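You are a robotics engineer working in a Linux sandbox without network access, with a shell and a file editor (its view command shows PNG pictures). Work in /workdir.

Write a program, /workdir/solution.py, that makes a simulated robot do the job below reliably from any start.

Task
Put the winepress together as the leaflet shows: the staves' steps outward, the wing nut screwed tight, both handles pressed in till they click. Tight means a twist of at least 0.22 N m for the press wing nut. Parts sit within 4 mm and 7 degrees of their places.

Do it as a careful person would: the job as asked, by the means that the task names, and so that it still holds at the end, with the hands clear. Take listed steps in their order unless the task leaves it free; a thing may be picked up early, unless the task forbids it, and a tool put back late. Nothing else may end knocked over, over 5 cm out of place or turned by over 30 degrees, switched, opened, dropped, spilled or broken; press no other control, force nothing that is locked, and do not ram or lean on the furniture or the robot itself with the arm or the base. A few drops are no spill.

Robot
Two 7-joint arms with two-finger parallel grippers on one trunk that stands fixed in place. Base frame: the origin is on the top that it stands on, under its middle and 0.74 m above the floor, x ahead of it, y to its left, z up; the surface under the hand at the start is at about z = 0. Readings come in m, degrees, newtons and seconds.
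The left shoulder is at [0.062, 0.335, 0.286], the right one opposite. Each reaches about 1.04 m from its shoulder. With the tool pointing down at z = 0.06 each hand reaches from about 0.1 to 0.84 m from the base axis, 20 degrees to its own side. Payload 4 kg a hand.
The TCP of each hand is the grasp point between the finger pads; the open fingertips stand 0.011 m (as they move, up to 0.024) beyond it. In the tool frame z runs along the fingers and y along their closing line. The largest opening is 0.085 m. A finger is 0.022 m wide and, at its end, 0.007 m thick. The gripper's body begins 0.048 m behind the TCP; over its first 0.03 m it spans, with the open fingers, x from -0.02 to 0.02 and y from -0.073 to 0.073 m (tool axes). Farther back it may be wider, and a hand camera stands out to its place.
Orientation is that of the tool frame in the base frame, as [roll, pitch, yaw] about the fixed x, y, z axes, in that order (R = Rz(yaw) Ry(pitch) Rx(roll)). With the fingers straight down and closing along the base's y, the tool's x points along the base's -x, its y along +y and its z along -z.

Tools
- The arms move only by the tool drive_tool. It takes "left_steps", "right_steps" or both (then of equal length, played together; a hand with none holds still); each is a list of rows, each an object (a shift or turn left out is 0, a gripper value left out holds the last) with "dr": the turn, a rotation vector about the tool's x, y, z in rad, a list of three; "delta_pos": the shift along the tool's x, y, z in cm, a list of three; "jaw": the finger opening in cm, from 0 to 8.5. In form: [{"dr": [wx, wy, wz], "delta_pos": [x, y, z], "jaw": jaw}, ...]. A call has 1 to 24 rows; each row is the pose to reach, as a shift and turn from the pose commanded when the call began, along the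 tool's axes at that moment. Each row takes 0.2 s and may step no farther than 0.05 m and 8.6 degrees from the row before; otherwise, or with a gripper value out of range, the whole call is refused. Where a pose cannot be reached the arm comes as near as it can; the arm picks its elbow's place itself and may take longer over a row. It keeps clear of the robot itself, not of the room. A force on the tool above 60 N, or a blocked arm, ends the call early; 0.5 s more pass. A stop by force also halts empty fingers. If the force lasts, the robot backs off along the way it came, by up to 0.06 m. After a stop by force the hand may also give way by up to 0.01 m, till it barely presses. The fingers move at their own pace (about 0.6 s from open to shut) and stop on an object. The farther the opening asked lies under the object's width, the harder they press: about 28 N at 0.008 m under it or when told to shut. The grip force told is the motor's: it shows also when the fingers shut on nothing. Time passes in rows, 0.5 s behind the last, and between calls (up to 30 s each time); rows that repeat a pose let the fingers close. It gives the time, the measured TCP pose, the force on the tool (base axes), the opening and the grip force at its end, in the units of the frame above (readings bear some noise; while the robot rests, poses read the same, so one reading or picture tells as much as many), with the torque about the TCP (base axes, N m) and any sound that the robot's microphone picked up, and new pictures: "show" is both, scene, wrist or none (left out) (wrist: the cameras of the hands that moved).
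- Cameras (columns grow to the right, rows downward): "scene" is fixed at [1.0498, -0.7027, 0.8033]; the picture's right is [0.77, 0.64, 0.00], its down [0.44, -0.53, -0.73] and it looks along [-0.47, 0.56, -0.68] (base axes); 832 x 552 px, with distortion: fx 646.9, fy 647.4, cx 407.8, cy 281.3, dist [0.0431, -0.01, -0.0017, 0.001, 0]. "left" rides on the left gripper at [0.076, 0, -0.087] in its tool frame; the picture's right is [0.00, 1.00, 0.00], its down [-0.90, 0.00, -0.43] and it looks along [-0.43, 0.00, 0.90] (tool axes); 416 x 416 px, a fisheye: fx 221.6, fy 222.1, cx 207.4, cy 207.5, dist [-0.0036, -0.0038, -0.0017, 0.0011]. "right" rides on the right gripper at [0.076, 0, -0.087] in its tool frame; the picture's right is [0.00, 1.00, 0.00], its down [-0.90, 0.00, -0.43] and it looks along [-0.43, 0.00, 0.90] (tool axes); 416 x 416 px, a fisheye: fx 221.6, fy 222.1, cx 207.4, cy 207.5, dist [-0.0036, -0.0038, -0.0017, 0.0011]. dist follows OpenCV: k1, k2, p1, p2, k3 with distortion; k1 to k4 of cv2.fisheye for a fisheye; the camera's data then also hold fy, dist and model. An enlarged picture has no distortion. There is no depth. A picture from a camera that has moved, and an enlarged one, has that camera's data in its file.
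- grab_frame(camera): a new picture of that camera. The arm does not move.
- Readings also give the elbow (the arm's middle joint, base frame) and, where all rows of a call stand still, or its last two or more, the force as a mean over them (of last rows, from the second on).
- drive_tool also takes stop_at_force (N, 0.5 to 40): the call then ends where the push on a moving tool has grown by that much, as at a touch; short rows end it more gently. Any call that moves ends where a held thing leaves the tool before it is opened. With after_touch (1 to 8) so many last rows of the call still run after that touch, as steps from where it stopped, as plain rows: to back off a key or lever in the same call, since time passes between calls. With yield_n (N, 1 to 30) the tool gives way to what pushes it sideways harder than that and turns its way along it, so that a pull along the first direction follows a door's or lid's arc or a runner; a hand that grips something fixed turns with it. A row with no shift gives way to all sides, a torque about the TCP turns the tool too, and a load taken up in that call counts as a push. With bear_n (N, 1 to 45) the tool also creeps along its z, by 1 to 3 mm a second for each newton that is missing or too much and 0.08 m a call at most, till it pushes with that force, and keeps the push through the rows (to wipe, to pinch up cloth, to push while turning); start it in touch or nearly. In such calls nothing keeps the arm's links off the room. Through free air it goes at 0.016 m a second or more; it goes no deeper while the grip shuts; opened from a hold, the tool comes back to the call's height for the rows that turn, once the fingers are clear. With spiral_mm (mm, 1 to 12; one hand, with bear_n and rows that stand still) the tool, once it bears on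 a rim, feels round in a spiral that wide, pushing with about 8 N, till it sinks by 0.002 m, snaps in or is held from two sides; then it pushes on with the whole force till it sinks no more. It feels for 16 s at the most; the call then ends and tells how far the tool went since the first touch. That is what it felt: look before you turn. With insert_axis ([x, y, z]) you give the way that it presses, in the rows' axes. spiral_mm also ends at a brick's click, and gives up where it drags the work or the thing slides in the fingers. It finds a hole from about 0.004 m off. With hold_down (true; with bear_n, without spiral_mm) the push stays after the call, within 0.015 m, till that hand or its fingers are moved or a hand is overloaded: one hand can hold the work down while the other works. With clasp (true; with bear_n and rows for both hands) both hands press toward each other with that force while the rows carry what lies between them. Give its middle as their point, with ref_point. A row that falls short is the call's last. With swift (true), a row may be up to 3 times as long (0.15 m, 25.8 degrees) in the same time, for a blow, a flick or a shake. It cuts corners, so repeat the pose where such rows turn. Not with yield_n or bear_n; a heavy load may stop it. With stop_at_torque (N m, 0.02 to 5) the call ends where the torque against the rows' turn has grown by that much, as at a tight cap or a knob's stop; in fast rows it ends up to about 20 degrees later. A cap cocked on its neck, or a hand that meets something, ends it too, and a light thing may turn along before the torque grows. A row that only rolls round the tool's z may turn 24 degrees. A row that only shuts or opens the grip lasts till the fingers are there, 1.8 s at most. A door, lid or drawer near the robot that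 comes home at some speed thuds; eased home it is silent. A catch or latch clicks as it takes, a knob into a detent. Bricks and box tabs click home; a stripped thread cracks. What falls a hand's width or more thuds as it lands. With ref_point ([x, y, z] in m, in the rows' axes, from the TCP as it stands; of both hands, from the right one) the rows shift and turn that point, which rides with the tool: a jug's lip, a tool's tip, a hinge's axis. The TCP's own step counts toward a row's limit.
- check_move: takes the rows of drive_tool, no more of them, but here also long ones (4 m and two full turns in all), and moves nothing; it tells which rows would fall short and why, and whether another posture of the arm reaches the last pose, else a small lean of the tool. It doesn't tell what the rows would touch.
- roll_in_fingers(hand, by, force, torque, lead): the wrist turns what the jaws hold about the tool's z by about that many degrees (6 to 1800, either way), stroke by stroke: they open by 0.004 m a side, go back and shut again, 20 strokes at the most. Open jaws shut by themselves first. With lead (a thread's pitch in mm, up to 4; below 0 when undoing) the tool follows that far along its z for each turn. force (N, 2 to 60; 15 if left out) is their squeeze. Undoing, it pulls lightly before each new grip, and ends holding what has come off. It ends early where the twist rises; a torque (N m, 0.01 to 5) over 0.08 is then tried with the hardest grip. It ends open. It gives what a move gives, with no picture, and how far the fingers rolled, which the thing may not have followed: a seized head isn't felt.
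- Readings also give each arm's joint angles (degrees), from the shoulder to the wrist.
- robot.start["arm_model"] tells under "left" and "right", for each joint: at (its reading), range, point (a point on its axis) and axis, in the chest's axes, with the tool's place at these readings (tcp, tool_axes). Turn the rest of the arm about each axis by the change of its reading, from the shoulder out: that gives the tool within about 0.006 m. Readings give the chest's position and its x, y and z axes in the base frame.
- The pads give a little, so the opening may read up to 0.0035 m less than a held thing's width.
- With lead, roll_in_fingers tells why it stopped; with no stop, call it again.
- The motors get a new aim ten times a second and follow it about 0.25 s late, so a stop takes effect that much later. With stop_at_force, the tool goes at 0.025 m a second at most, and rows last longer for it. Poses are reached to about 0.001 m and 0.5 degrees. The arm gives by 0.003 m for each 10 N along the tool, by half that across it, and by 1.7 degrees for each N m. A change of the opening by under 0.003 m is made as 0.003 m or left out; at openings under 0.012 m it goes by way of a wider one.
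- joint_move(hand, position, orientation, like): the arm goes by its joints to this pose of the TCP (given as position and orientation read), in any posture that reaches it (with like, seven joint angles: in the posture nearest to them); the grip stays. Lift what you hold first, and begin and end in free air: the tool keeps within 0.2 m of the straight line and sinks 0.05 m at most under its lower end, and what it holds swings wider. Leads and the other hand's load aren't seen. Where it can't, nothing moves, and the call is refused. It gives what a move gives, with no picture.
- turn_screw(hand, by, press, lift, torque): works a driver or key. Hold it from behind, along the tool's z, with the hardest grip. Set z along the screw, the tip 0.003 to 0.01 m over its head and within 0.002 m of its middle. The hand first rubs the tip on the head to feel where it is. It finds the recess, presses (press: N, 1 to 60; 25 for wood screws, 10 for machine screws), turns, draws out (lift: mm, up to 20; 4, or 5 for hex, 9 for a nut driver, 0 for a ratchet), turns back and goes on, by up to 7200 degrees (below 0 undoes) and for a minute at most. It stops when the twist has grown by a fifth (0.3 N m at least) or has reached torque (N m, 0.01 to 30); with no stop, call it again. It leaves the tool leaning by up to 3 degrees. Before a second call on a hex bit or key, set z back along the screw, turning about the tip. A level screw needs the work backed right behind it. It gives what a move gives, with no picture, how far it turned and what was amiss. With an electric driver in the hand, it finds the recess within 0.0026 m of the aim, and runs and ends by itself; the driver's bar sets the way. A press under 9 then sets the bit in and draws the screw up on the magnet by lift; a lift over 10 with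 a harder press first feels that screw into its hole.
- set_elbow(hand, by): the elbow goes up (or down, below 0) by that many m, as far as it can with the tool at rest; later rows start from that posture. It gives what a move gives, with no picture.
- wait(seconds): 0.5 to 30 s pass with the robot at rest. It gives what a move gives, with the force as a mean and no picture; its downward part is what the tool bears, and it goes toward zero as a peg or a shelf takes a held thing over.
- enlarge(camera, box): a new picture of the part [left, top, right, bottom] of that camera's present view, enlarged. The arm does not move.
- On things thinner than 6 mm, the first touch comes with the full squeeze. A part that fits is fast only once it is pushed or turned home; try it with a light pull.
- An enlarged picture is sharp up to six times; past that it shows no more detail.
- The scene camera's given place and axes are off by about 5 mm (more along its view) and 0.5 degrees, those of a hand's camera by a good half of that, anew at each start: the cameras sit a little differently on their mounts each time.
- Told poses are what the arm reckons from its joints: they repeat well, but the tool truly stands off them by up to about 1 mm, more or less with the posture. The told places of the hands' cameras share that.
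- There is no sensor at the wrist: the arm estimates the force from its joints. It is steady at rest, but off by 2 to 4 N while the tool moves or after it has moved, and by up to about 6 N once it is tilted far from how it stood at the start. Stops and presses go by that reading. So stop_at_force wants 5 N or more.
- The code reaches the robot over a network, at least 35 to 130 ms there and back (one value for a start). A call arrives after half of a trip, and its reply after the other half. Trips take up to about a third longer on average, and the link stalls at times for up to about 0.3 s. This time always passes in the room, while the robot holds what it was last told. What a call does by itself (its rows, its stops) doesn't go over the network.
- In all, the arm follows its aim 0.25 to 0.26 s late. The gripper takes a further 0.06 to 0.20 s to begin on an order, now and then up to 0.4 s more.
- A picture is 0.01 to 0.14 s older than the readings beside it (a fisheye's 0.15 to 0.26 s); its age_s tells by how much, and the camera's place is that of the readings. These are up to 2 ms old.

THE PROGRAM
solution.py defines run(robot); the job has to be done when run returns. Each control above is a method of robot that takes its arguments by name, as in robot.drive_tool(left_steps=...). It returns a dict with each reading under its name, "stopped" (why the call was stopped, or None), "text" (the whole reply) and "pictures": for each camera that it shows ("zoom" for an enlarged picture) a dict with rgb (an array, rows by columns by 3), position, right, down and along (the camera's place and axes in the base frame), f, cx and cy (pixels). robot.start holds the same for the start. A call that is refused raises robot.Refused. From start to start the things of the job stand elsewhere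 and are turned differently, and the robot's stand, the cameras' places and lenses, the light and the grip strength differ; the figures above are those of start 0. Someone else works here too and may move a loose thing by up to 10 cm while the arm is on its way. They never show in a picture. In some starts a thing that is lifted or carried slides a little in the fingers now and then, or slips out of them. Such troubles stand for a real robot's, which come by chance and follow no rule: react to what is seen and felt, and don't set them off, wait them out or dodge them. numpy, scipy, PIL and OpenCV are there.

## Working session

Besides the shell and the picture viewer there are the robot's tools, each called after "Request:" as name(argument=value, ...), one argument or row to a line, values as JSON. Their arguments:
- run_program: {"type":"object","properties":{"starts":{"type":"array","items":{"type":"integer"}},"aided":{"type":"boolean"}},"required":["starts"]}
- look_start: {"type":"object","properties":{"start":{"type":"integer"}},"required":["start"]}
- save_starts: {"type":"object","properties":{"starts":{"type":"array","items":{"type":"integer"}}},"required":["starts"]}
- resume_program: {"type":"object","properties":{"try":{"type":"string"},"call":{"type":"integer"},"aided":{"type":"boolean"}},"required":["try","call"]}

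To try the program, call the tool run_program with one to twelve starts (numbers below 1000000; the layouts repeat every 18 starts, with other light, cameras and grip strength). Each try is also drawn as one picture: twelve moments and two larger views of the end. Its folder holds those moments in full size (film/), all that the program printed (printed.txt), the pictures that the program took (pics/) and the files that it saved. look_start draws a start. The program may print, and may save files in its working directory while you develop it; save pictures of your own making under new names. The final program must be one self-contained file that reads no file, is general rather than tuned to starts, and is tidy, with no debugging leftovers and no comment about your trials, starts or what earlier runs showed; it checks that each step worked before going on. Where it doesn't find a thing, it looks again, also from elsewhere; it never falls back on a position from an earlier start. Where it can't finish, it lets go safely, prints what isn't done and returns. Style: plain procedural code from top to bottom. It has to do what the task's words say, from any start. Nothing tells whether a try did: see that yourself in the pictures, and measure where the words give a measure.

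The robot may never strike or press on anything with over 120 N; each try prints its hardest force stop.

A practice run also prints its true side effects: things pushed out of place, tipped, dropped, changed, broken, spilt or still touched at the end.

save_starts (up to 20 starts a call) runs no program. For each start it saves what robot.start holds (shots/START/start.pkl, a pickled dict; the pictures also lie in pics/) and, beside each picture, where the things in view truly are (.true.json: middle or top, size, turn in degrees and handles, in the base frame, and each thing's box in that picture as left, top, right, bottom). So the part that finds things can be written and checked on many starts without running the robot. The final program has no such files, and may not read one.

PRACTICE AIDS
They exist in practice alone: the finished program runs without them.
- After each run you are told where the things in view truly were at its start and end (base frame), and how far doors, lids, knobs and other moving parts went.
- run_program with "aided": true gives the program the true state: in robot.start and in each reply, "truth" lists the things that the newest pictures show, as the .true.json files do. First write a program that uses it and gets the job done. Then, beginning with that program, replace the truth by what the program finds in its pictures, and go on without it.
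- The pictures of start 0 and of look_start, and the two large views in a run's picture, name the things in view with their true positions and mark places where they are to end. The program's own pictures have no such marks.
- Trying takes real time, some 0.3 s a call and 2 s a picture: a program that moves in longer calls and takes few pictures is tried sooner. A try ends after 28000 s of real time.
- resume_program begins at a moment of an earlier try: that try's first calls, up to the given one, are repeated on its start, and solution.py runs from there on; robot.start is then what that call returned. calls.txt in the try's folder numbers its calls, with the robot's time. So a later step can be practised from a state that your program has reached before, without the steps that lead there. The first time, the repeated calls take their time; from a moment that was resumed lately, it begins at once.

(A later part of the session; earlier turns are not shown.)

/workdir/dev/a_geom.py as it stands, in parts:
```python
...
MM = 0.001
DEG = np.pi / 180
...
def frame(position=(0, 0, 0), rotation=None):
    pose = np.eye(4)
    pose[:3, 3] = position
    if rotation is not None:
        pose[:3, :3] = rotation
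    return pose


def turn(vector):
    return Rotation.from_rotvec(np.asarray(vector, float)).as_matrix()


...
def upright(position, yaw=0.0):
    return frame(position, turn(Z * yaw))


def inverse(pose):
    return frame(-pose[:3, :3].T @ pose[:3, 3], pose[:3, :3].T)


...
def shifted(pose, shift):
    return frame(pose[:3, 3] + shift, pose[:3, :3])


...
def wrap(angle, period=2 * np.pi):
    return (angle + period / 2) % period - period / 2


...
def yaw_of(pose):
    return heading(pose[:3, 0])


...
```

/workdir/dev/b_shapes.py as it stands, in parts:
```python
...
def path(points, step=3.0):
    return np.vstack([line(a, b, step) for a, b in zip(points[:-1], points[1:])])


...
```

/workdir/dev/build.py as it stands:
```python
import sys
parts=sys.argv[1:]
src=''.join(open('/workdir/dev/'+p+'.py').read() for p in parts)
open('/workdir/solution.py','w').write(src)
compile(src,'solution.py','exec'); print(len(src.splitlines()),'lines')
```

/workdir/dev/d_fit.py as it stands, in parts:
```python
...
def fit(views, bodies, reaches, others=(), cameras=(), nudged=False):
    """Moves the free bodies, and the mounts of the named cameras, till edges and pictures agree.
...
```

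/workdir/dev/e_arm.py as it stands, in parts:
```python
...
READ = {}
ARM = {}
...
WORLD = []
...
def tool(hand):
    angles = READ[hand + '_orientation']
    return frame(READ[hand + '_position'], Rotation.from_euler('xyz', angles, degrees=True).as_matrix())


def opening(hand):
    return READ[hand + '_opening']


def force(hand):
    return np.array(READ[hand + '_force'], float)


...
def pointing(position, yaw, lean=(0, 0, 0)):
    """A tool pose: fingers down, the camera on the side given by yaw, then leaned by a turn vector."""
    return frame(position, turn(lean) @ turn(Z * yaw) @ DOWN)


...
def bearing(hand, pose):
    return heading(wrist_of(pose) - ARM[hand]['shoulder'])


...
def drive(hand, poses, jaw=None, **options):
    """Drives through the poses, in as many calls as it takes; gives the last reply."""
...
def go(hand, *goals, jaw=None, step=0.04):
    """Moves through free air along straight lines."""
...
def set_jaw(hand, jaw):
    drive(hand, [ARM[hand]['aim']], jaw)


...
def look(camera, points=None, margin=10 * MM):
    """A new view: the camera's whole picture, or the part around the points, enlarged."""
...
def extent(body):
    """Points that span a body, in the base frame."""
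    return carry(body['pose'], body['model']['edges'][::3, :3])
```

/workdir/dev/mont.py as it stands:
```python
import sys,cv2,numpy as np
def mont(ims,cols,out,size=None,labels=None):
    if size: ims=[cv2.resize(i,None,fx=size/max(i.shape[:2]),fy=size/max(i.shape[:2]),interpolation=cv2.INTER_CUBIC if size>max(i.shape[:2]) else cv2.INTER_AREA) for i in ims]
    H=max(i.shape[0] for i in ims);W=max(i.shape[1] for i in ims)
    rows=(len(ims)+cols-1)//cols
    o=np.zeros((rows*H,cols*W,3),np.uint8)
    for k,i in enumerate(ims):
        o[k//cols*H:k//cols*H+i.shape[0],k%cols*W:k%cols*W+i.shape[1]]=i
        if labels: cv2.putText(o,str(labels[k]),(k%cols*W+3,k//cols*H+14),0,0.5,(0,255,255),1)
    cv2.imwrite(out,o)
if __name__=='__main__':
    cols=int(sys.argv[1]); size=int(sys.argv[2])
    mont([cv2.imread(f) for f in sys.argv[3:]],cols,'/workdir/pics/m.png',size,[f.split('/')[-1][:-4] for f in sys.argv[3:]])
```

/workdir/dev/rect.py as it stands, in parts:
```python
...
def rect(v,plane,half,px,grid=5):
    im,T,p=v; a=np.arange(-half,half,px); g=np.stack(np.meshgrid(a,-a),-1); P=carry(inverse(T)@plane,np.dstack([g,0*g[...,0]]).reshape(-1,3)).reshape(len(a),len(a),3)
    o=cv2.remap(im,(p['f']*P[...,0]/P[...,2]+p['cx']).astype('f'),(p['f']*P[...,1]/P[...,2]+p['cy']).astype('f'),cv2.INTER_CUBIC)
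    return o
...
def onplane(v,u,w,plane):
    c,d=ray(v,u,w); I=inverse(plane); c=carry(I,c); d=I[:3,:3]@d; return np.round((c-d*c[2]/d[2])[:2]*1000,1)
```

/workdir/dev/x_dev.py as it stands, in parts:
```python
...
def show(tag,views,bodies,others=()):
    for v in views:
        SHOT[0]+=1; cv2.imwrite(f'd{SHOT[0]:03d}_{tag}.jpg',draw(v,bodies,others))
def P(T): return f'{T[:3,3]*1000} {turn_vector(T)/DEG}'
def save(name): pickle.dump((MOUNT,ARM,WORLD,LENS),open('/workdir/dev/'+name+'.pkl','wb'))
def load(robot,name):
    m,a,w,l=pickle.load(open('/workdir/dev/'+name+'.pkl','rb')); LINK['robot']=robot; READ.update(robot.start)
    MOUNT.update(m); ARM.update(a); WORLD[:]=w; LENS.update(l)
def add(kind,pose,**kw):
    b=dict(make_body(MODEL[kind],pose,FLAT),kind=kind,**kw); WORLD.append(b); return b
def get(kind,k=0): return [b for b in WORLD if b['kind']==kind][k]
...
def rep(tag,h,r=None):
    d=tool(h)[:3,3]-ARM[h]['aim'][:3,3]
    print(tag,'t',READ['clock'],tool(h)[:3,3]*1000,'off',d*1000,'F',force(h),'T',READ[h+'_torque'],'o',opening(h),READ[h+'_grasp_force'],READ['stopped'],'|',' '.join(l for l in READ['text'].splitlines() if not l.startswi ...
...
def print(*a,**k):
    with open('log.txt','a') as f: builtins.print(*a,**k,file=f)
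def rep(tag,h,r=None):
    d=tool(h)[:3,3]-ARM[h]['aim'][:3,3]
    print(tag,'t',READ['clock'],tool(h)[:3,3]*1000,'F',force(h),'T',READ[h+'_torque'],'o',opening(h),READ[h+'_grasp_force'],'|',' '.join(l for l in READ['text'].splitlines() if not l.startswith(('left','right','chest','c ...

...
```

```bash
cd /workdir; cut -c1-250 runs/015_start0/log.txt; tail -1 runs/015_start0/calls.txt; python3 dev/mont.py 6 330 runs/015_start0/d*in.jpg
```

```text
seen [-0.37  0.99 -0.23] [ 0.14 -0.79  0.12] 0.9940783896731449
took t 439.0 [678.4 372.6  34.5] F [-1.4  0.   1.3] T [-0.22, -0.04, -0.12] o 0.032 27.2 | 
hover t 444.2 [532.6 -80.9 208.6] F [-0.6  0.1 -1.2] T [-0.06, 0.18, -0.08] o 0.032 27.9 | 
in part moved [ 0.98 -0.55  0.48] [-0.19  0.7  -0.28] 0.94 353 stand [-0.73 -0.29 -0.06] [0.   0.   0.18] 0.92 339
down t 446.7 [531.9 -81.4 195.5] F [ 0.5 -0.1 -1.6] T [-0.12, 0.21, -0.06] o 0.032 27.9 | stopped in row 1 (left hand): the force on the tool changed by as much as was asked; the commanded pose now lies on the row's line, as far along as the tool got
  rel [ -0.05   0.41 169.83] [ -0.3    0.11 168.26]
stroke0 t 448.8 [531.7 -81.2 195.2] F [ 1.   0.1 -0.6] T [0.03, 0.07, 0.13] o 0.032 27.5 | stopped in row 3 (left hand): the torque grew by the amount asked; the commanded pose is now the measured one
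  rel [  0.44   0.97 169.53] [ -0.16   0.28 131.87]
in part moved [-0.26  0.33 -0.11] [ 0.21 -0.27 -0.22] 0.94 334 stand [0.41 0.33 0.02] [ 0.   -0.   -0.13] 0.94 316
  rel [ -0.05   0.23 169.4 ] [  0.25   0.39 131.77]
stroke1 t 464.5 [531.  -81.7 210.2] F [-1.3  1.   2.6] T [-0.15, -0.19, -0.12] o 0.0 21.5 | stopped in row 2 (left hand): the held thing left the tool; the commanded pose is now the measured one
  rel [  0.63  -0.4  184.4 ] [  0.01   0.22 146.87]
in part moved [ 2.03  0.66 -0.13] [0.11 0.29 0.07] 0.32 288 stand [ 0.1   0.26 -0.11] [ 0.   -0.   -0.05] 0.9 341
  rel [ -1.53  -0.11 184.38] [ -0.33   0.47 146.99]
stroke2 t 483.8 [531.6 -82.  210. ] F [-1.2 -0.3  4.4] T [-0.3, 0.23, -0.01] o 0.0 18.0 | 
  rel [  4.71  -0.46 184.12] [  0.31   1.41 -12.01]
in part moved [-0.61 -1.78 -0.57] [-0.33 -1.43 -0.72] 0.31 294 stand [ 0.67 -0.15  0.08] [ 0.   -0.    0.05] 0.88 338
  rel [  3.06  -1.92 183.47] [ -0.18   0.03 -12.78]
stroke3 t 494.6 [532.4 -80.8 210. ] F [-0.9  0.1  1.3] T [-0.06, -0.07, -0.04] o 0.0 23.1 | stopped in row 1 (left hand): the held thing left the tool; the commanded pose is now the measured one
  rel [ -2.96   1.31 183.53] [  1.99  -0.23 163.4 ]
in part moved [-0.33  0.1  -0.87] [0.07 0.69 0.1 ] 0.3 296 stand [-0.45  0.19 -0.01] [ 0.   -0.    0.06] 0.91 326
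  rel [ -2.24   0.93 182.67] [  1.03   0.01 163.45]
stroke4 t 515.2 [532.4 -82.2 209.4] F [-0.4 -1.3  5.8] T [-0.17, -0.33, -0.16] o 0.0 18.0 | 
  rel [  3.07  -1.22 182.02] [ -0.15   0.51 -12.65]
stroke5 t 526.1 [532.  -80.3 209.6] F [-0.4  0.3  1.9] T [-0.01, 0.04, 0.08] o 0.0 22.7 | stopped in row 1 (left hand): the held thing left the tool; the commanded pose is now the measured one
  rel [ -2.55   0.21 182.27] [  1.23   0.42 163.25]
in part moved [-0.16 -0.08 -0.05] [ 0.16  1.07 -0.25] 0.3 298 stand [ 0.06  0.25 -0.02] [ 0.   -0.   -0.01] 0.91 324
  rel [ -2.44  -0.01 182.23] [ -0.27   0.87 163.01]
stroke6 t 542.0 [531.3 -81.9 209.6] F [-1.7  1.6  2.6] T [-0.2, -0.1, 0.0] o 0.0 22.3 | stopped in row 2 (left hand): the torque grew by the amount asked; the commanded pose is now the measured one
  rel [ -0.18   0.86 182.24] [ -0.29   0.32 148.61]
in part moved [-1.13  1.26 -0.45] [0.11 2.67 0.17] 0.31 296 stand [-0.16 -0.22 -0.01] [ 0.   -0.    0.01] 0.89 338
  rel [  0.29  -0.59 181.8 ] [ -3.72   1.44 148.73]
stroke7 t 560.1 [531.4 -81.  209.3] F [-1.5  1.3  1.1] T [-0.31, -0.11, 0.16] o 0.0 22.3 | stopped in row 7 (left hand): the torque grew by the amount asked; the commanded pose is now the measured one
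  rel [  0.32  -0.29 181.49] [-1.97  3.72 82.06]
in part moved [0.33 0.31 1.22] [ 0.16 -0.98 -1.57] 0.33 236 stand [ 0.29 -0.17 -0.08] [ 0.   -0.   -0.05] 0.89 348
  rel [ -0.19   0.33 182.77] [-1.18  2.98 80.53]
stroke8 t 573.5 [532.  -82.1 209.3] F [-1.2  0.6  1. ] T [-0.09, -0.29, -0.08] o 0.0 23.1 | stopped in row 3 (left hand): the torque grew by the amount asked; the commanded pose is now the measured one
  rel [ -0.47   0.57 182.78] [ -2.36   1.5  134.32]
in part moved [0.89 1.2  0.52] [ 0.04 -0.9  -0.56] 0.36 278 stand [-0.38  0.09 -0.12] [0.   0.   0.13] 0.91 332
  rel [ -1.58   0.3  183.4 ] [ -1.29   1.09 133.64]
stroke9 t 587.7 [531.6 -81.6 209.1] F [-0.2  1.3  1.4] T [-0.23, -0.22, -0.05] o 0.0 22.7 | stopped in row 2 (left hand): the torque grew by the amount asked; the commanded pose is now the measured one
  rel [ -1.84  -1.56 183.21] [ -1.36   0.85 156.94]
in part moved [-1.75 -1.9   0.53] [-0.18  0.87 -0.45] 0.31 294 stand [ 0.02 -0.15  0.  ] [ 0.    0.   -0.12] 0.93 323
  rel [  0.49  -0.34 183.75] [ -2.6    0.84 156.6 ]
stroke10 t 607.4 [532.7 -82.4 208.8] F [ 1.5 -1.4  6.2] T [-0.29, -0.1, 0.06] o 0.0 22.3 | 
  rel [  1.79   0.67 183.44] [  0.66   3.2  -15.08]
stroke11 t 617.8 [531.4 -80.5 208.9] F [-0.6  0.6  0.2] T [-0.03, -0.18, 0.05] o 0.0 19.8 | stopped in row 1 (left hand): the held thing left the tool; the commanded pose is now the measured one
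  rel [ -0.52  -1.29 183.56] [ -2.35   1.29 161.32]
in part moved [-1.63 -1.38 -0.03] [-0.53  2.77  0.94] 0.33 298 stand [-0.4  -0.02 -0.02] [ 0.   -0.   -0.12] 0.93 327
  rel [  1.87  -0.47 183.58] [ -6.39   1.2  162.3 ]
stroke12 t 638.1 [532.3 -82.1 208.3] F [ 0.6 -1.4  5.8] T [-0.23, -0.29, 0.05] o 0.0 18.1 | 
  rel [  0.23  -0.58 183.01] [  0.82   5.99 -14.08]
stroke13 t 650.7 [531.5 -80.6 207.8] F [-1.2  1.1  1.2] T [-0.2, -0.14, -0.05] o 0.0 20.1 | stopped in row 6 (left hand): the torque grew by the amount asked; the commanded pose is now the measured one
  rel [  1.83  -2.51 182.5 ] [-4.07  5.09 88.65]
in part moved [ 1.5 -0.6 -1.9] [ 0.01 -1.42  0.25] 0.41 234 stand [ 0.32 -0.13  0.16] [ 0.   -0.    0.13] 0.91 327
  rel [  2.12  -1.09 180.28] [-2.95  3.99 88.79]
stroke14 t 664.5 [532.  -81.6 208. ] F [-0.8  0.   1. ] T [0.13, -0.11, -0.08] o 0.0 23.0 | stopped in row 2 (left hand): the torque grew by the amount asked; the commanded pose is now the measured one
  rel [  1.63   1.81 180.51] [ -4.62   0.78 152.85]
in part moved [ 0.78  1.34 -1.1 ] [ 0.61 -2.21 -1.57] 0.35 302 stand [0.15 0.28 0.03] [ 0.   -0.   -0.06] 0.9 328
  rel [  0.24   0.67 179.34] [ -1.47   0.81 151.38]
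stroke15 t 680.4 [531.9 -83.  208. ] F [-0.3  1.4  0.6] T [-0.18, 0.06, 0.0] o 0.0 22.5 | stopped in row 3 (left hand): the torque grew by the amount asked; the commanded pose is now the measured one
  rel [  1.84   1.3  179.33] [ -1.36   1.4  133.98]
in part moved [-0.41  1.8  -0.71] [ 0.42  0.04 -1.31] 0.32 289 stand [0.21 0.14 0.02] [ 0.   -0.    0.11] 0.91 326
  rel [  0.62  -0.4  178.63] [ -1.21   1.88 132.55]
410 693.7 s drive_tool
```

View /workdir/pics/m.png

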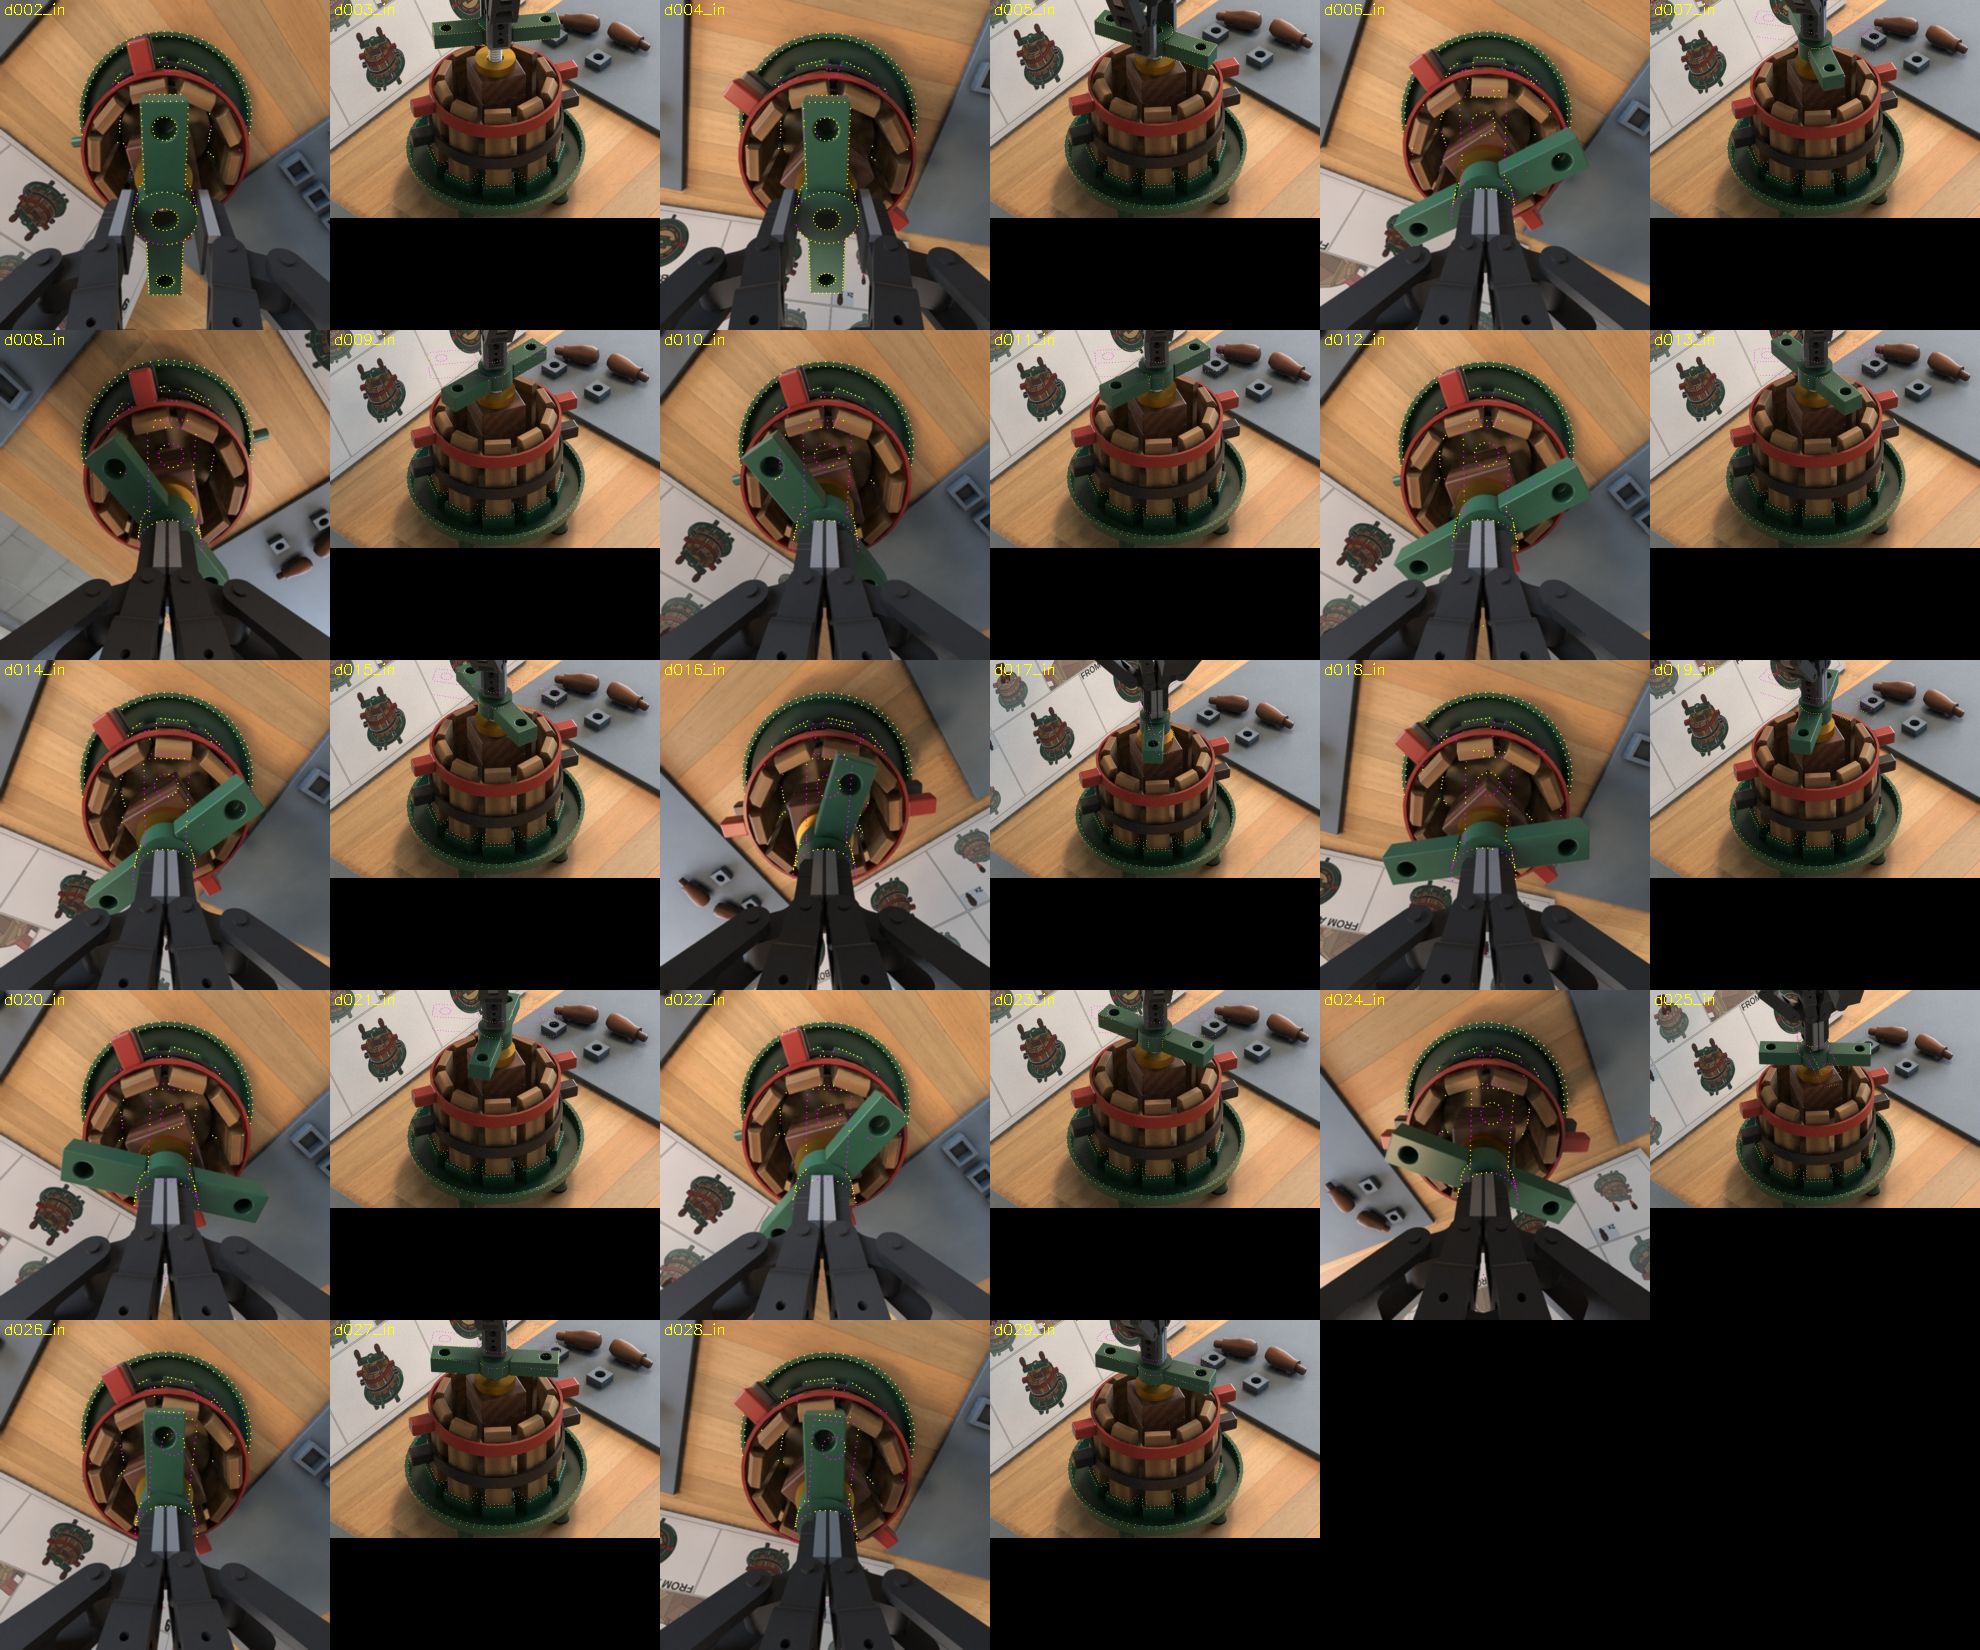

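```bash
cd /workdir; grep -n -E "^(29[0-9]|30[0-3]) " runs/015_start0/calls.txt
cat > dev/x7.py <<'E'

def run(robot):
    load(robot,'s4'); h='left'; st=get('stand'); ARM[h]['aim']=tool(h)
    G=tool(h); b=add('nut',upright((*G[:2,3],.1698),yaw_of(G))); ARM[h]['held']=b; ARM[h]['grip']=inverse(G)@b['pose']
    G=pointing(G[:3,3],yaw_of(G)); z=G[2,3]
    for n in range(14):
        A=frame([*G[:2,3],z],G[:3,:3]); rows=[A@frame(Z*k*1.5*MM/18,turn(Z*k*10*DEG)) for k in range(1,19)]
        rows[-1]=A@frame(Z*1.5*MM,turn(Z*179.9*DEG))
        r=drive(h,rows,stop_at_torque=.35); rep(f'stroke{n}',h); turned=wrap(yaw_of(A)-yaw_of(tool(h))-np.pi/2)/DEG+90
        ARM[h]['held']=None; set_jaw(h,.044); rep('  open',h)
        v=[look(h,extent(b)),look('scene',extent(st))]; b['freedom']=np.array([1*MM,1*MM,2*MM,.01,.01,.05]); fit(v,[b,st],[2*MM,1.2*MM],others=WORLD,nudged=True); print('  turned',round(turned),P(inverse(st['pose'])@b['pose']),round(b['support'],2),round(yaw_of(st['pose'])/DEG,1))
        if r['stopped'] or b['pose'][2,3]<.157: break
        z=b['pose'][2,3]+.0265; A=frame([*G[:2,3],z],G[:3,:3])
        go(h,shifted(rows[-1],Z*.02),shifted(A,Z*.02),A); set_jaw(h,0); ARM[h]['held']=b; b['pose']=tool(h)@ARM[h]['grip']
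        if opening(h)<.03: break
    show('end',v,[b,st],WORLD)
    save('s5')
E
python3 dev/build.py a_geom b_shapes c_parts d_fit e_arm x_dev x7
```

```text
290:290 436.2 s drive_tool
291:291 437.4 s drive_tool
292:292 439.0 s drive_tool
293:293 444.2 s drive_tool
294:294 444.2 s enlarge
295:295 444.3 s enlarge
296:296 445.4 s drive_tool
297:297 446.7 s drive_tool
298:298 448.8 s drive_tool
299:299 448.8 s enlarge
300:300 448.9 s enlarge
301:301 450.0 s drive_tool
302:302 455.4 s drive_tool
303:303 461.1 s drive_tool
791 lines
```

Request:
resume_program(
  try="015_start0",
  call=297,
  aided=true,
)

```text
start 0: the program ran to its end; ended at 478 s after 18 calls; force stops 0; side effects: none; picture: runs/016_start0/film.png
truly, at the start (base frame, m): winepress stand middle [0.525, -0.076, 0.088], turned -119.0 degrees; oak stave middle [0.685, -0.467, 0.058], turned 0.0 degrees; oak stave middle [0.685, -0.411, 0.058], turned 0.0 degrees; oak stave middle [0.685, -0.355, 0.058], turned 0.0 degrees; oak stave middle [0.685, -0.299, 0.058], turned 0.0 degrees; oak stave middle [0.685, -0.243, 0.058], turned 0.0 degrees; oak stave middle [0.615, -0.467, 0.058], turned 0.0 degrees; oak stave middle [0.615, -0.411, 0.058], turned 0.0 degrees; oak stave middle [0.615, -0.355, 0.058], turned 0.0 degrees; oak stave middle [0.615, -0.299, 0.058], turned 0.0 degrees; oak stave middle [0.615, -0.243, 0.058], turned 0.0 degrees; press plate middle [0.459, -0.47, 0.031], turned -175.0 degrees; press block middle [0.487, -0.382, 0.021], turned 106.0 degrees; press block middle [0.515, -0.257, 0.021], turned 90.0 degrees; thrust collar middle [0.417, -0.289, 0.013], turned 126.0 degrees; wide hoop middle [0.651, 0.173, 0.015], turned 87.0 degrees
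truly, at the end (base frame, m): winepress stand middle [0.525, -0.076, 0.088], turned -120.0 degrees; oak stave middle [0.482, -0.103, 0.086], turned -156.0 degrees; oak stave middle [0.478, -0.069, 0.086], turned 168.0 degrees; oak stave middle [0.495, -0.04, 0.086], turned 132.0 degrees; oak stave middle [0.526, -0.026, 0.086], turned 96.0 degrees; oak stave middle [0.56, -0.033, 0.086], turned 61.0 degrees; oak stave middle [0.583, -0.058, 0.086], turned 24.0 degrees; oak stave middle [0.586, -0.092, 0.086], turned -12.0 degrees; oak stave middle [0.569, -0.122, 0.086], turned -47.0 degrees; oak stave middle [0.538, -0.136, 0.086], turned -84.0 degrees; oak stave middle [0.505, -0.129, 0.086], turned -119.0 degrees; press plate middle [0.532, -0.081, 0.077], turned -111.0 degrees; press block middle [0.533, -0.081, 0.112], turned 150.0 degrees; press block middle [0.533, -0.08, 0.137], turned 151.0 degrees; thrust collar middle [0.532, -0.08, 0.154], turned -174.0 degrees; wide hoop middle [0.532, -0.08, 0.083], turned 60.0 degrees
```

```bash
cd /workdir; cut -c1-200 runs/016_start0/log.txt; tail -3 runs/016_start0/calls.txt
```

```text
stroke0 t 451.3 [532.1 -80.5 194.3] F [0.8 2.3 0.7] T [-0.17, -0.32, -0.15] o 0.032 28.3 | 
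  open t 452.2 [531.3 -81.4 194.4] F [-0.8  1.   0.8] T [-0.24, -0.17, -0.23] o 0.0441 0.2 | 
  turned 180 [ -0.02   0.15 168.42] [  0.13  -0.03 -11.71] 0.98 -120.1
stroke1 t 464.8 [532.2 -80.5 193.2] F [0.2 2.5 1.7] T [-0.17, -0.23, -0.04] o 0.032 27.6 | 
  open t 465.8 [531.6 -81.2 193.2] F [-0.8  0.8  1.6] T [-0.2, -0.26, -0.03] o 0.0441 0.1 | 
  turned 180 [ -0.05   0.23 167.62] [  0.04   0.03 -11.81] 0.98 -120.1
stroke2 t 477.2 [532.  -80.6 193.1] F [-0.2  0.1  1.2] T [-0.11, -0.15, -0.02] o 0.032 27.9 | stopped in row 14 (left hand): the torque grew by the amount asked; the commanded pose is now the measured
  open t 478.1 [531.9 -80.6 193. ] F [-0.2 -0.3  1.1] T [-0.11, -0.16, 0.01] o 0.0441 0.1 | 
  turned 125 [  0.09   0.1  166.98] [-0.34  0.04 42.92] 0.95 -120.2
313 478.1 s drive_tool
314 478.2 s enlarge
315 478.2 s enlarge
```

```bash
cd /workdir; cat > dev/x8.py <<'E'

def run(robot):
    load(robot,'s5'); h='left'; st=get('stand'); b=get('nut'); ARM[h]['aim']=tool(h)
    ax=b['pose'][:2,3]; ahead=bearing(h,tool(h)); go(h,shifted(tool(h),Z*.03))
    for th,stp in ((.2,10),(.25,10),(.3,10),(.35,10),(.2,3),(.25,3),(.3,3)):
        out=[]
        for k in range(4):
            A=pointing((*ax,.225),ahead+90*DEG-k*20*DEG*(stp<5)); go(h,A); r=drive(h,[A@frame((0,0,0),turn(Z*k*stp*DEG)) for k in range(1,18)],stop_at_torque=th)
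            out.append((round(wrap(yaw_of(A)-yaw_of(tool(h))-1.5)/DEG+86),bool(r['stopped']),READ[h+'_torque'][2]))
        print('air',th,stp,out)
    for n in range(14):
        y=ahead+90*DEG+wrap(yaw_of(b['pose'])-ahead-90*DEG,np.pi)
        if y>ahead+150*DEG: y-=np.pi
        A=pointing((*ax,b['pose'][2,3]+.0265),y); go(h,frame([*ax,A[2,3]+.02],tool(h)[:3,:3]),shifted(A,Z*.02),A); set_jaw(h,0); rep('grip',h)
        ARM[h]['held']=b; ARM[h]['grip']=inverse(tool(h))@b['pose']
        if opening(h)<.03: break
        total=min(np.pi-.01,y-ahead+91*DEG)
        rows=[A@frame(Z*k/18*total/np.pi*MM,turn(Z*k/18*total)) for k in range(1,19)]
        r=drive(h,rows,stop_at_torque=.6); rep(f'stroke{n}',h); turned=wrap(yaw_of(A)-yaw_of(tool(h))-np.pi/2)/DEG+90
        ARM[h]['held']=None; set_jaw(h,.044)
        v=[look(h,extent(b)),look('scene',extent(st))]; b['freedom']=np.array([1*MM,1*MM,2*MM,.01,.01,.05]); fit(v,[b,st],[2*MM,1.2*MM],others=WORLD,nudged=True); print('  turned',round(turned),P(inverse(st['pose'])@b['pose']),round(b['support'],2),round(yaw_of(st['pose'])/DEG,1),round(st['support'],2),READ[h+'_torque'])
        if b['pose'][2,3]<.1605 and r['stopped'] or st['support']<.6: break
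    show('end',v,[b,st],WORLD)
    save('s6')
E
python3 dev/build.py a_geom b_shapes c_parts d_fit e_arm x_dev x8
```

```text
798 lines
```

Request:
resume_program(
  try="016_start0",
  call=315,
  aided=true,
)

```text
start 0: the program ran to its end; ended at 853 s after 140 calls; force stops 0; side effects: none; picture: runs/017_start0/film.png
truly, at the start (base frame, m): winepress stand middle [0.525, -0.076, 0.088], turned -119.0 degrees; oak stave middle [0.685, -0.467, 0.058], turned 0.0 degrees; oak stave middle [0.685, -0.411, 0.058], turned 0.0 degrees; oak stave middle [0.685, -0.355, 0.058], turned 0.0 degrees; oak stave middle [0.685, -0.299, 0.058], turned 0.0 degrees; oak stave middle [0.685, -0.243, 0.058], turned 0.0 degrees; oak stave middle [0.615, -0.467, 0.058], turned 0.0 degrees; oak stave middle [0.615, -0.411, 0.058], turned 0.0 degrees; oak stave middle [0.615, -0.355, 0.058], turned 0.0 degrees; oak stave middle [0.615, -0.299, 0.058], turned 0.0 degrees; oak stave middle [0.615, -0.243, 0.058], turned 0.0 degrees; press plate middle [0.459, -0.47, 0.031], turned -175.0 degrees; press block middle [0.487, -0.382, 0.021], turned 106.0 degrees; press block middle [0.515, -0.257, 0.021], turned 90.0 degrees; thrust collar middle [0.417, -0.289, 0.013], turned 126.0 degrees; wide hoop middle [0.651, 0.173, 0.015], turned 87.0 degrees
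truly, at the end (base frame, m): winepress stand middle [0.525, -0.076, 0.088], turned -120.0 degrees; oak stave middle [0.482, -0.103, 0.086], turned -156.0 degrees; oak stave middle [0.478, -0.069, 0.086], turned 168.0 degrees; oak stave middle [0.495, -0.04, 0.086], turned 132.0 degrees; oak stave middle [0.526, -0.026, 0.086], turned 96.0 degrees; oak stave middle [0.56, -0.033, 0.086], turned 61.0 degrees; oak stave middle [0.583, -0.058, 0.086], turned 24.0 degrees; oak stave middle [0.586, -0.092, 0.086], turned -12.0 degrees; oak stave middle [0.57, -0.122, 0.086], turned -47.0 degrees; oak stave middle [0.538, -0.136, 0.086], turned -84.0 degrees; oak stave middle [0.505, -0.129, 0.086], turned -119.0 degrees; press plate middle [0.532, -0.081, 0.077], turned -111.0 degrees; press block middle [0.533, -0.081, 0.111], turned 150.0 degrees; press block middle [0.533, -0.08, 0.136], turned 151.0 degrees; thrust collar middle [0.532, -0.08, 0.153], turned -174.0 degrees; wide hoop middle [0.532, -0.08, 0.083], turned 60.0 degrees
```

```bash
cd /workdir; cut -c1-170 runs/017_start0/log.txt | grep -v ^grip; tail -8 runs/017_start0/calls.txt
```

```text
air 0.2 10 [(170, False, -0.18), (33, True, 0.06), (170, False, 0.04), (170, False, -0.1)]
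air 0.25 10 [(151, True, -0.08), (171, False, 0.02), (170, False, 0.0), (140, True, -0.07)]
air 0.3 10 [(170, False, -0.01), (170, False, -0.08), (170, False, 0.0), (170, False, -0.03)]
air 0.35 10 [(170, False, 0.02), (170, False, 0.09), (170, False, -0.08), (170, False, -0.05)]
air 0.2 3 [(24, True, 0.16), (51, False, -0.19), (51, False, -0.08), (51, False, -0.06)]
air 0.25 3 [(51, False, -0.06), (51, False, -0.08), (51, False, -0.06), (51, False, -0.04)]
air 0.3 3 [(51, False, -0.03), (51, False, -0.03), (51, False, 0.0), (51, False, -0.08)]
stroke0 t 728.8 [532.  -81.2 191.5] F [-4.9  0.4  2.4] T [-0.12, -0.24, -0.09] o 0.032 27.9 | 
  turned 180 [ -0.03   0.2  166.04] [  -0.03    0.01 -136.86] 0.94 -120.2 0.93 [-0.16, -0.22, -0.11]
stroke1 t 742.6 [532.1 -81.  190.8] F [-5.9  0.6  1.5] T [0.12, -0.14, 0.06] o 0.032 27.8 | 
  turned 180 [  0.05   0.11 165.12] [-0.25 -0.06 43.18] 0.94 -120.1 0.91 [0.02, -0.17, 0.1]
stroke2 t 756.7 [532.1 -81.  190.2] F [-5.   1.6  2.4] T [-0.17, -0.11, 0.02] o 0.032 27.7 | 
  turned 180 [ -0.02   0.09 164.14] [  -0.03   -0.22 -136.99] 0.94 -120.2 0.92 [-0.15, -0.09, -0.01]
stroke3 t 770.5 [531.9 -80.8 189.5] F [-4.5  1.5  0.7] T [-0.32, -0.21, -0.08] o 0.032 27.6 | 
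  turned 179 [ -0.06   0.09 163.28] [-0.17  0.07 43.76] 0.93 -120.2 0.92 [-0.3, -0.33, -0.01]
stroke4 t 784.8 [532.2 -80.9 189.1] F [-5.6  1.7  4.1] T [-0.2, -0.41, -0.02] o 0.032 27.7 | 
  turned 180 [  0.06   0.11 162.4 ] [   0.04   -0.35 -136.09] 0.94 -120.3 0.92 [-0.19, -0.43, -0.05]
stroke5 t 798.4 [532.  -81.5 187.8] F [-3.3  1.3  3.9] T [-0.08, -0.02, -0.07] o 0.032 27.5 | 
  turned 180 [ -0.11   0.01 161.48] [-0.27  0.12 44.14] 0.94 -120.2 0.92 [-0.14, 0.03, -0.04]
stroke6 t 812.6 [532.2 -80.9 186.7] F [-3.7  0.9  1.3] T [-0.04, -0.08, -0.18] o 0.032 28.0 | 
  turned 180 [  0.07   0.19 160.67] [   0.06   -0.37 -135.36] 0.94 -120.3 0.91 [-0.1, 0.06, -0.15]
stroke7 t 825.8 [531.8 -80.8 185.5] F [-3.9  2.9  1.1] T [-0.13, -0.04, -0.08] o 0.032 28.0 | 
  turned 180 [  0.03   0.17 159.76] [-0.14  0.04 44.74] 0.95 -120.3 0.93 [-0.1, -0.12, -0.07]
stroke8 t 839.4 [532.1 -80.4 185.2] F [-4.8  1.7  1.1] T [-0.18, -0.23, 0.0] o 0.032 28.1 | 
  turned 180 [ -0.16   0.16 158.89] [  -0.28    0.02 -134.91] 0.94 -120.2 0.91 [-0.2, -0.06, -0.17]
stroke9 t 851.8 [532.4 -81.1 184.4] F [0.4 0.2 1.3] T [-0.16, 0.08, -0.28] o 0.032 27.2 | stopped in row 13 (left hand): the torque grew by the amount asked; the commande
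  turned 112 [ -0.07   0.2  158.2 ] [  0.31  -0.31 112.6 ] 0.54 -119.9 0.91 [-0.1, 0.07, -0.05]
448 840.4 s enlarge
449 845.9 s drive_tool
450 847.2 s drive_tool
451 848.7 s drive_tool
452 851.8 s drive_tool
453 852.7 s drive_tool
454 852.8 s enlarge
455 852.8 s enlarge
```

```bash
cd /workdir; grep stroke9 runs/017_start0/log.txt; python3 dev/mont.py 2 600 runs/017_start0/d*end.jpg
```

```text
stroke9 t 851.8 [532.4 -81.1 184.4] F [0.4 0.2 1.3] T [-0.16, 0.08, -0.28] o 0.032 27.2 | stopped in row 13 (left hand): the torque grew by the amount asked; the commanded pose is now the measured one
```

View /workdir/pics/m.png

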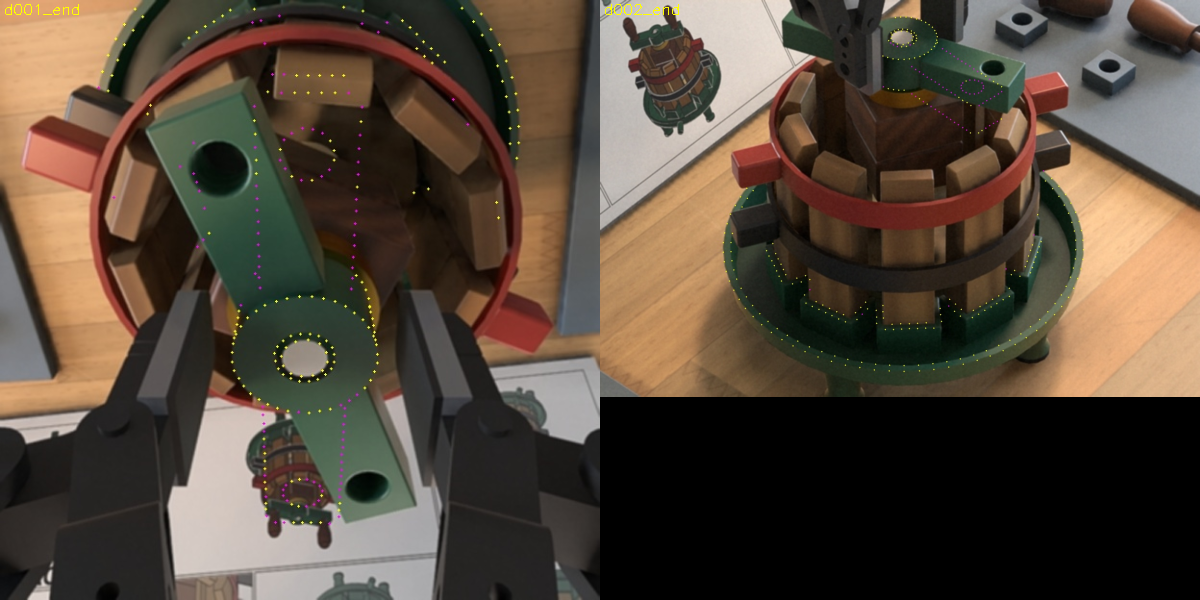

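```bash
cd /workdir; cat > dev/x9.py <<'E'

def run(robot):
    load(robot,'s6'); h='left'; st=get('stand'); b=get('nut'); ARM[h]['aim']=tool(h)
    def see():
        v=[look(h,extent(b)),look('scene',extent(st))]; best=None
        for d in (0,-12,12,24,-24):
            c=dict(b,pose=b['pose']@upright((0,0,0),d*DEG),freedom=np.array([1*MM,1*MM,1*MM,.01,.01,.2])); fit(v,[c],[4*MM,2*MM,1.2*MM],others=[w for w in WORLD if w is not b])
            if best is None or c['support']>best['support']: best=c
            if c['support']>.85: break
        b['pose']=best['pose']; fit(v,[st],[5*MM,2*MM,1.2*MM],others=WORLD)
        print('   nut',round(yaw_of(b['pose'])/DEG,1),round(b['pose'][2,3]*1000,2),round(best['support'],2),'stand',round(yaw_of(st['pose'])/DEG,1),st['pose'][:2,3]*1000,round(st['support'],2),'tool',round(yaw_of(tool(h))/DEG,1))
    see(); ax=b['pose'][:2,3]; ahead=bearing(h,tool(h)); y=ahead+20*DEG+wrap(yaw_of(b['pose'])-ahead-20*DEG,np.pi)
    A=pointing((*ax,b['pose'][2,3]+.0265),y); go(h,shifted(tool(h),Z*.02),shifted(A,Z*.02),A); set_jaw(h,0); see()
    for k in range(1,17):
        out=[]
        for j in (2,1,0):
            r=drive(h,[A@frame((0,0,0),turn(Z*(3*k-j)*DEG))]*3); out.append(r[h+'_torque'][2])
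            extra=[l for l in r['text'].splitlines() if not l.startswith(('left','right','chest','clock','truth'))]
            if extra: out.append(extra)
        print(3*k,out,force(h),opening(h))
        if k%2==0: see()
    set_jaw(h,.046); rep('open',h); see()
E
python3 dev/build.py a_geom b_shapes c_parts d_fit e_arm x_dev x9
```

```text
796 lines
```

Request:
resume_program(
  try="017_start0",
  call=455,
  aided=true,
)

```text
start 0: the program ran to its end; ended at 916 s after 73 calls; force stops 0; side effects: none; picture: runs/018_start0/film.png
truly, at the start (base frame, m): winepress stand middle [0.525, -0.076, 0.088], turned -119.0 degrees; oak stave middle [0.685, -0.467, 0.058], turned 0.0 degrees; oak stave middle [0.685, -0.411, 0.058], turned 0.0 degrees; oak stave middle [0.685, -0.355, 0.058], turned 0.0 degrees; oak stave middle [0.685, -0.299, 0.058], turned 0.0 degrees; oak stave middle [0.685, -0.243, 0.058], turned 0.0 degrees; oak stave middle [0.615, -0.467, 0.058], turned 0.0 degrees; oak stave middle [0.615, -0.411, 0.058], turned 0.0 degrees; oak stave middle [0.615, -0.355, 0.058], turned 0.0 degrees; oak stave middle [0.615, -0.299, 0.058], turned 0.0 degrees; oak stave middle [0.615, -0.243, 0.058], turned 0.0 degrees; press plate middle [0.459, -0.47, 0.031], turned -175.0 degrees; press block middle [0.487, -0.382, 0.021], turned 106.0 degrees; press block middle [0.515, -0.257, 0.021], turned 90.0 degrees; thrust collar middle [0.417, -0.289, 0.013], turned 126.0 degrees; wide hoop middle [0.651, 0.173, 0.015], turned 87.0 degrees
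truly, at the end (base frame, m): winepress stand middle [0.527, -0.073, 0.088], turned -138.0 degrees; oak stave middle [0.478, -0.086, 0.086], turned -174.0 degrees; oak stave middle [0.485, -0.052, 0.086], turned 150.0 degrees; oak stave middle [0.51, -0.029, 0.086], turned 115.0 degrees; oak stave middle [0.544, -0.026, 0.086], turned 78.0 degrees; oak stave middle [0.574, -0.043, 0.086], turned 43.0 degrees; oak stave middle [0.588, -0.074, 0.086], turned 6.0 degrees; oak stave middle [0.581, -0.107, 0.086], turned -30.0 degrees; oak stave middle [0.555, -0.131, 0.086], turned -65.0 degrees; oak stave middle [0.521, -0.134, 0.086], turned -102.0 degrees; oak stave middle [0.492, -0.117, 0.086], turned -137.0 degrees; press plate middle [0.533, -0.08, 0.077], turned -129.0 degrees; press block middle [0.533, -0.08, 0.111], turned 132.0 degrees; press block middle [0.533, -0.08, 0.136], turned 132.0 degrees; thrust collar middle [0.532, -0.079, 0.153], turned 167.0 degrees; wide hoop middle [0.533, -0.079, 0.083], turned 42.0 degrees
```

```bash
cd /workdir; cut -c1-220 runs/018_start0/log.txt
```

```text
   nut 13.6 158.06 0.96 stand -120.1 [532.69 -80.73] 0.92 tool -6.6
   nut 13.5 158.49 0.97 stand -120.2 [532.87 -80.99] 0.91 tool 13.4
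3 [0.15, 0.09, 0.0] [0.1 0.5 0.9] 0.032
6 [0.03, -0.03, -0.05] [ 0.2 -0.5  0.9] 0.0316
   nut 13.5 158.36 0.94 stand -120.1 [532.77 -80.82] 0.91 tool 7.4
9 [-0.08, -0.1, -0.06] [-0.8  1.1  1.1] 0.0316
12 [0.03, 0.04, -0.01] [0.1 0.4 0.5] 0.0312
   nut 13.5 158.25 0.96 stand -120.3 [532.69 -80.74] 0.93 tool 1.9
15 [0.16, 0.08, 0.12] [0.  0.  0.4] 0.0316
18 [0.19, 0.15, 0.14] [-0.3  1.   0.7] 0.032
   nut 13.5 158.51 0.93 stand -120.0 [532.94 -81.18] 0.92 tool -3.8
21 [0.1, 0.21, 0.12] [ 0.3  0.8 -0.1] 0.032
24 [0.19, 0.18, 0.3] [-0.6  1.7  0.6] 0.032
   nut 13.4 158.28 0.96 stand -120.0 [532.78 -80.91] 0.94 tool -9.9
27 [0.42, 0.6, 0.93] [-0.8  1.5  0.3] 0.0324
30 [1.23, 1.42, 0.84] [-1.4  2.   0.4] 0.0328
   nut 11.1 158.22 0.91 stand -121.9 [532.61 -80.71] 0.92 tool -14.9
33 [1.14, 0.73, 1.13] [-1.8  0.9  0.5] 0.0328
36 [0.73, 0.6, 0.99] [-1.9  1.7  0.9] 0.0328
   nut 6.0 158.37 0.93 stand -126.1 [532.81 -80.47] 0.92 tool -20.1
39 [0.98, 0.88, 1.3] [-2.4  0.7  0.8] 0.0328
42 [0.66, 0.7, 0.54] [0.3 2.  1.2] 0.0328
   nut -0.9 158.35 0.92 stand -132.1 [533.16 -80.15] 0.92 tool -27.0
45 [0.75, 1.17, 0.57] [-2.   1.1  1.3] 0.0328
48 [0.76, 1.18, 0.89] [-2.2  0.7  1. ] 0.0328
   nut -7.0 158.43 0.92 stand -135.1 [533.11 -80.16] 0.87 tool -33.1
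open t 916.0 [533.  -81.  184.6] F [-1.2  1.6  0.5] T [-0.21, -0.15, -0.06] o 0.046 0.2 | 
   nut -7.1 158.32 0.95 stand -138.0 [533.07 -80.  ] 0.92 tool -34.6
```

```bash
cd /workdir
tail -1 runs/018_start0/calls.txt; python3 - <<'E'
import sys; sys.path.insert(0,'dev')
import rect, numpy as np
from a_geom import *
pl=upright([0,0,.018]); v=rect.load(130,'left'); print(rect.onplane(v,228,322,pl),rect.onplane(v,177,168,pl))
v=rect.load(116,'left'); print([rect.onplane(v,u*416/240,w*416/240,pl) for u,w in ((82,213),(126,210),(185,204),(139,204))])
E
```

```text
528 916.2 s enlarge
[425.9 159.3] [476.5 175.7]
[array([426.1, 166.1]), array([477. , 172.7]), array([542.1, 185.3]), array([491.2, 185.3])]
```

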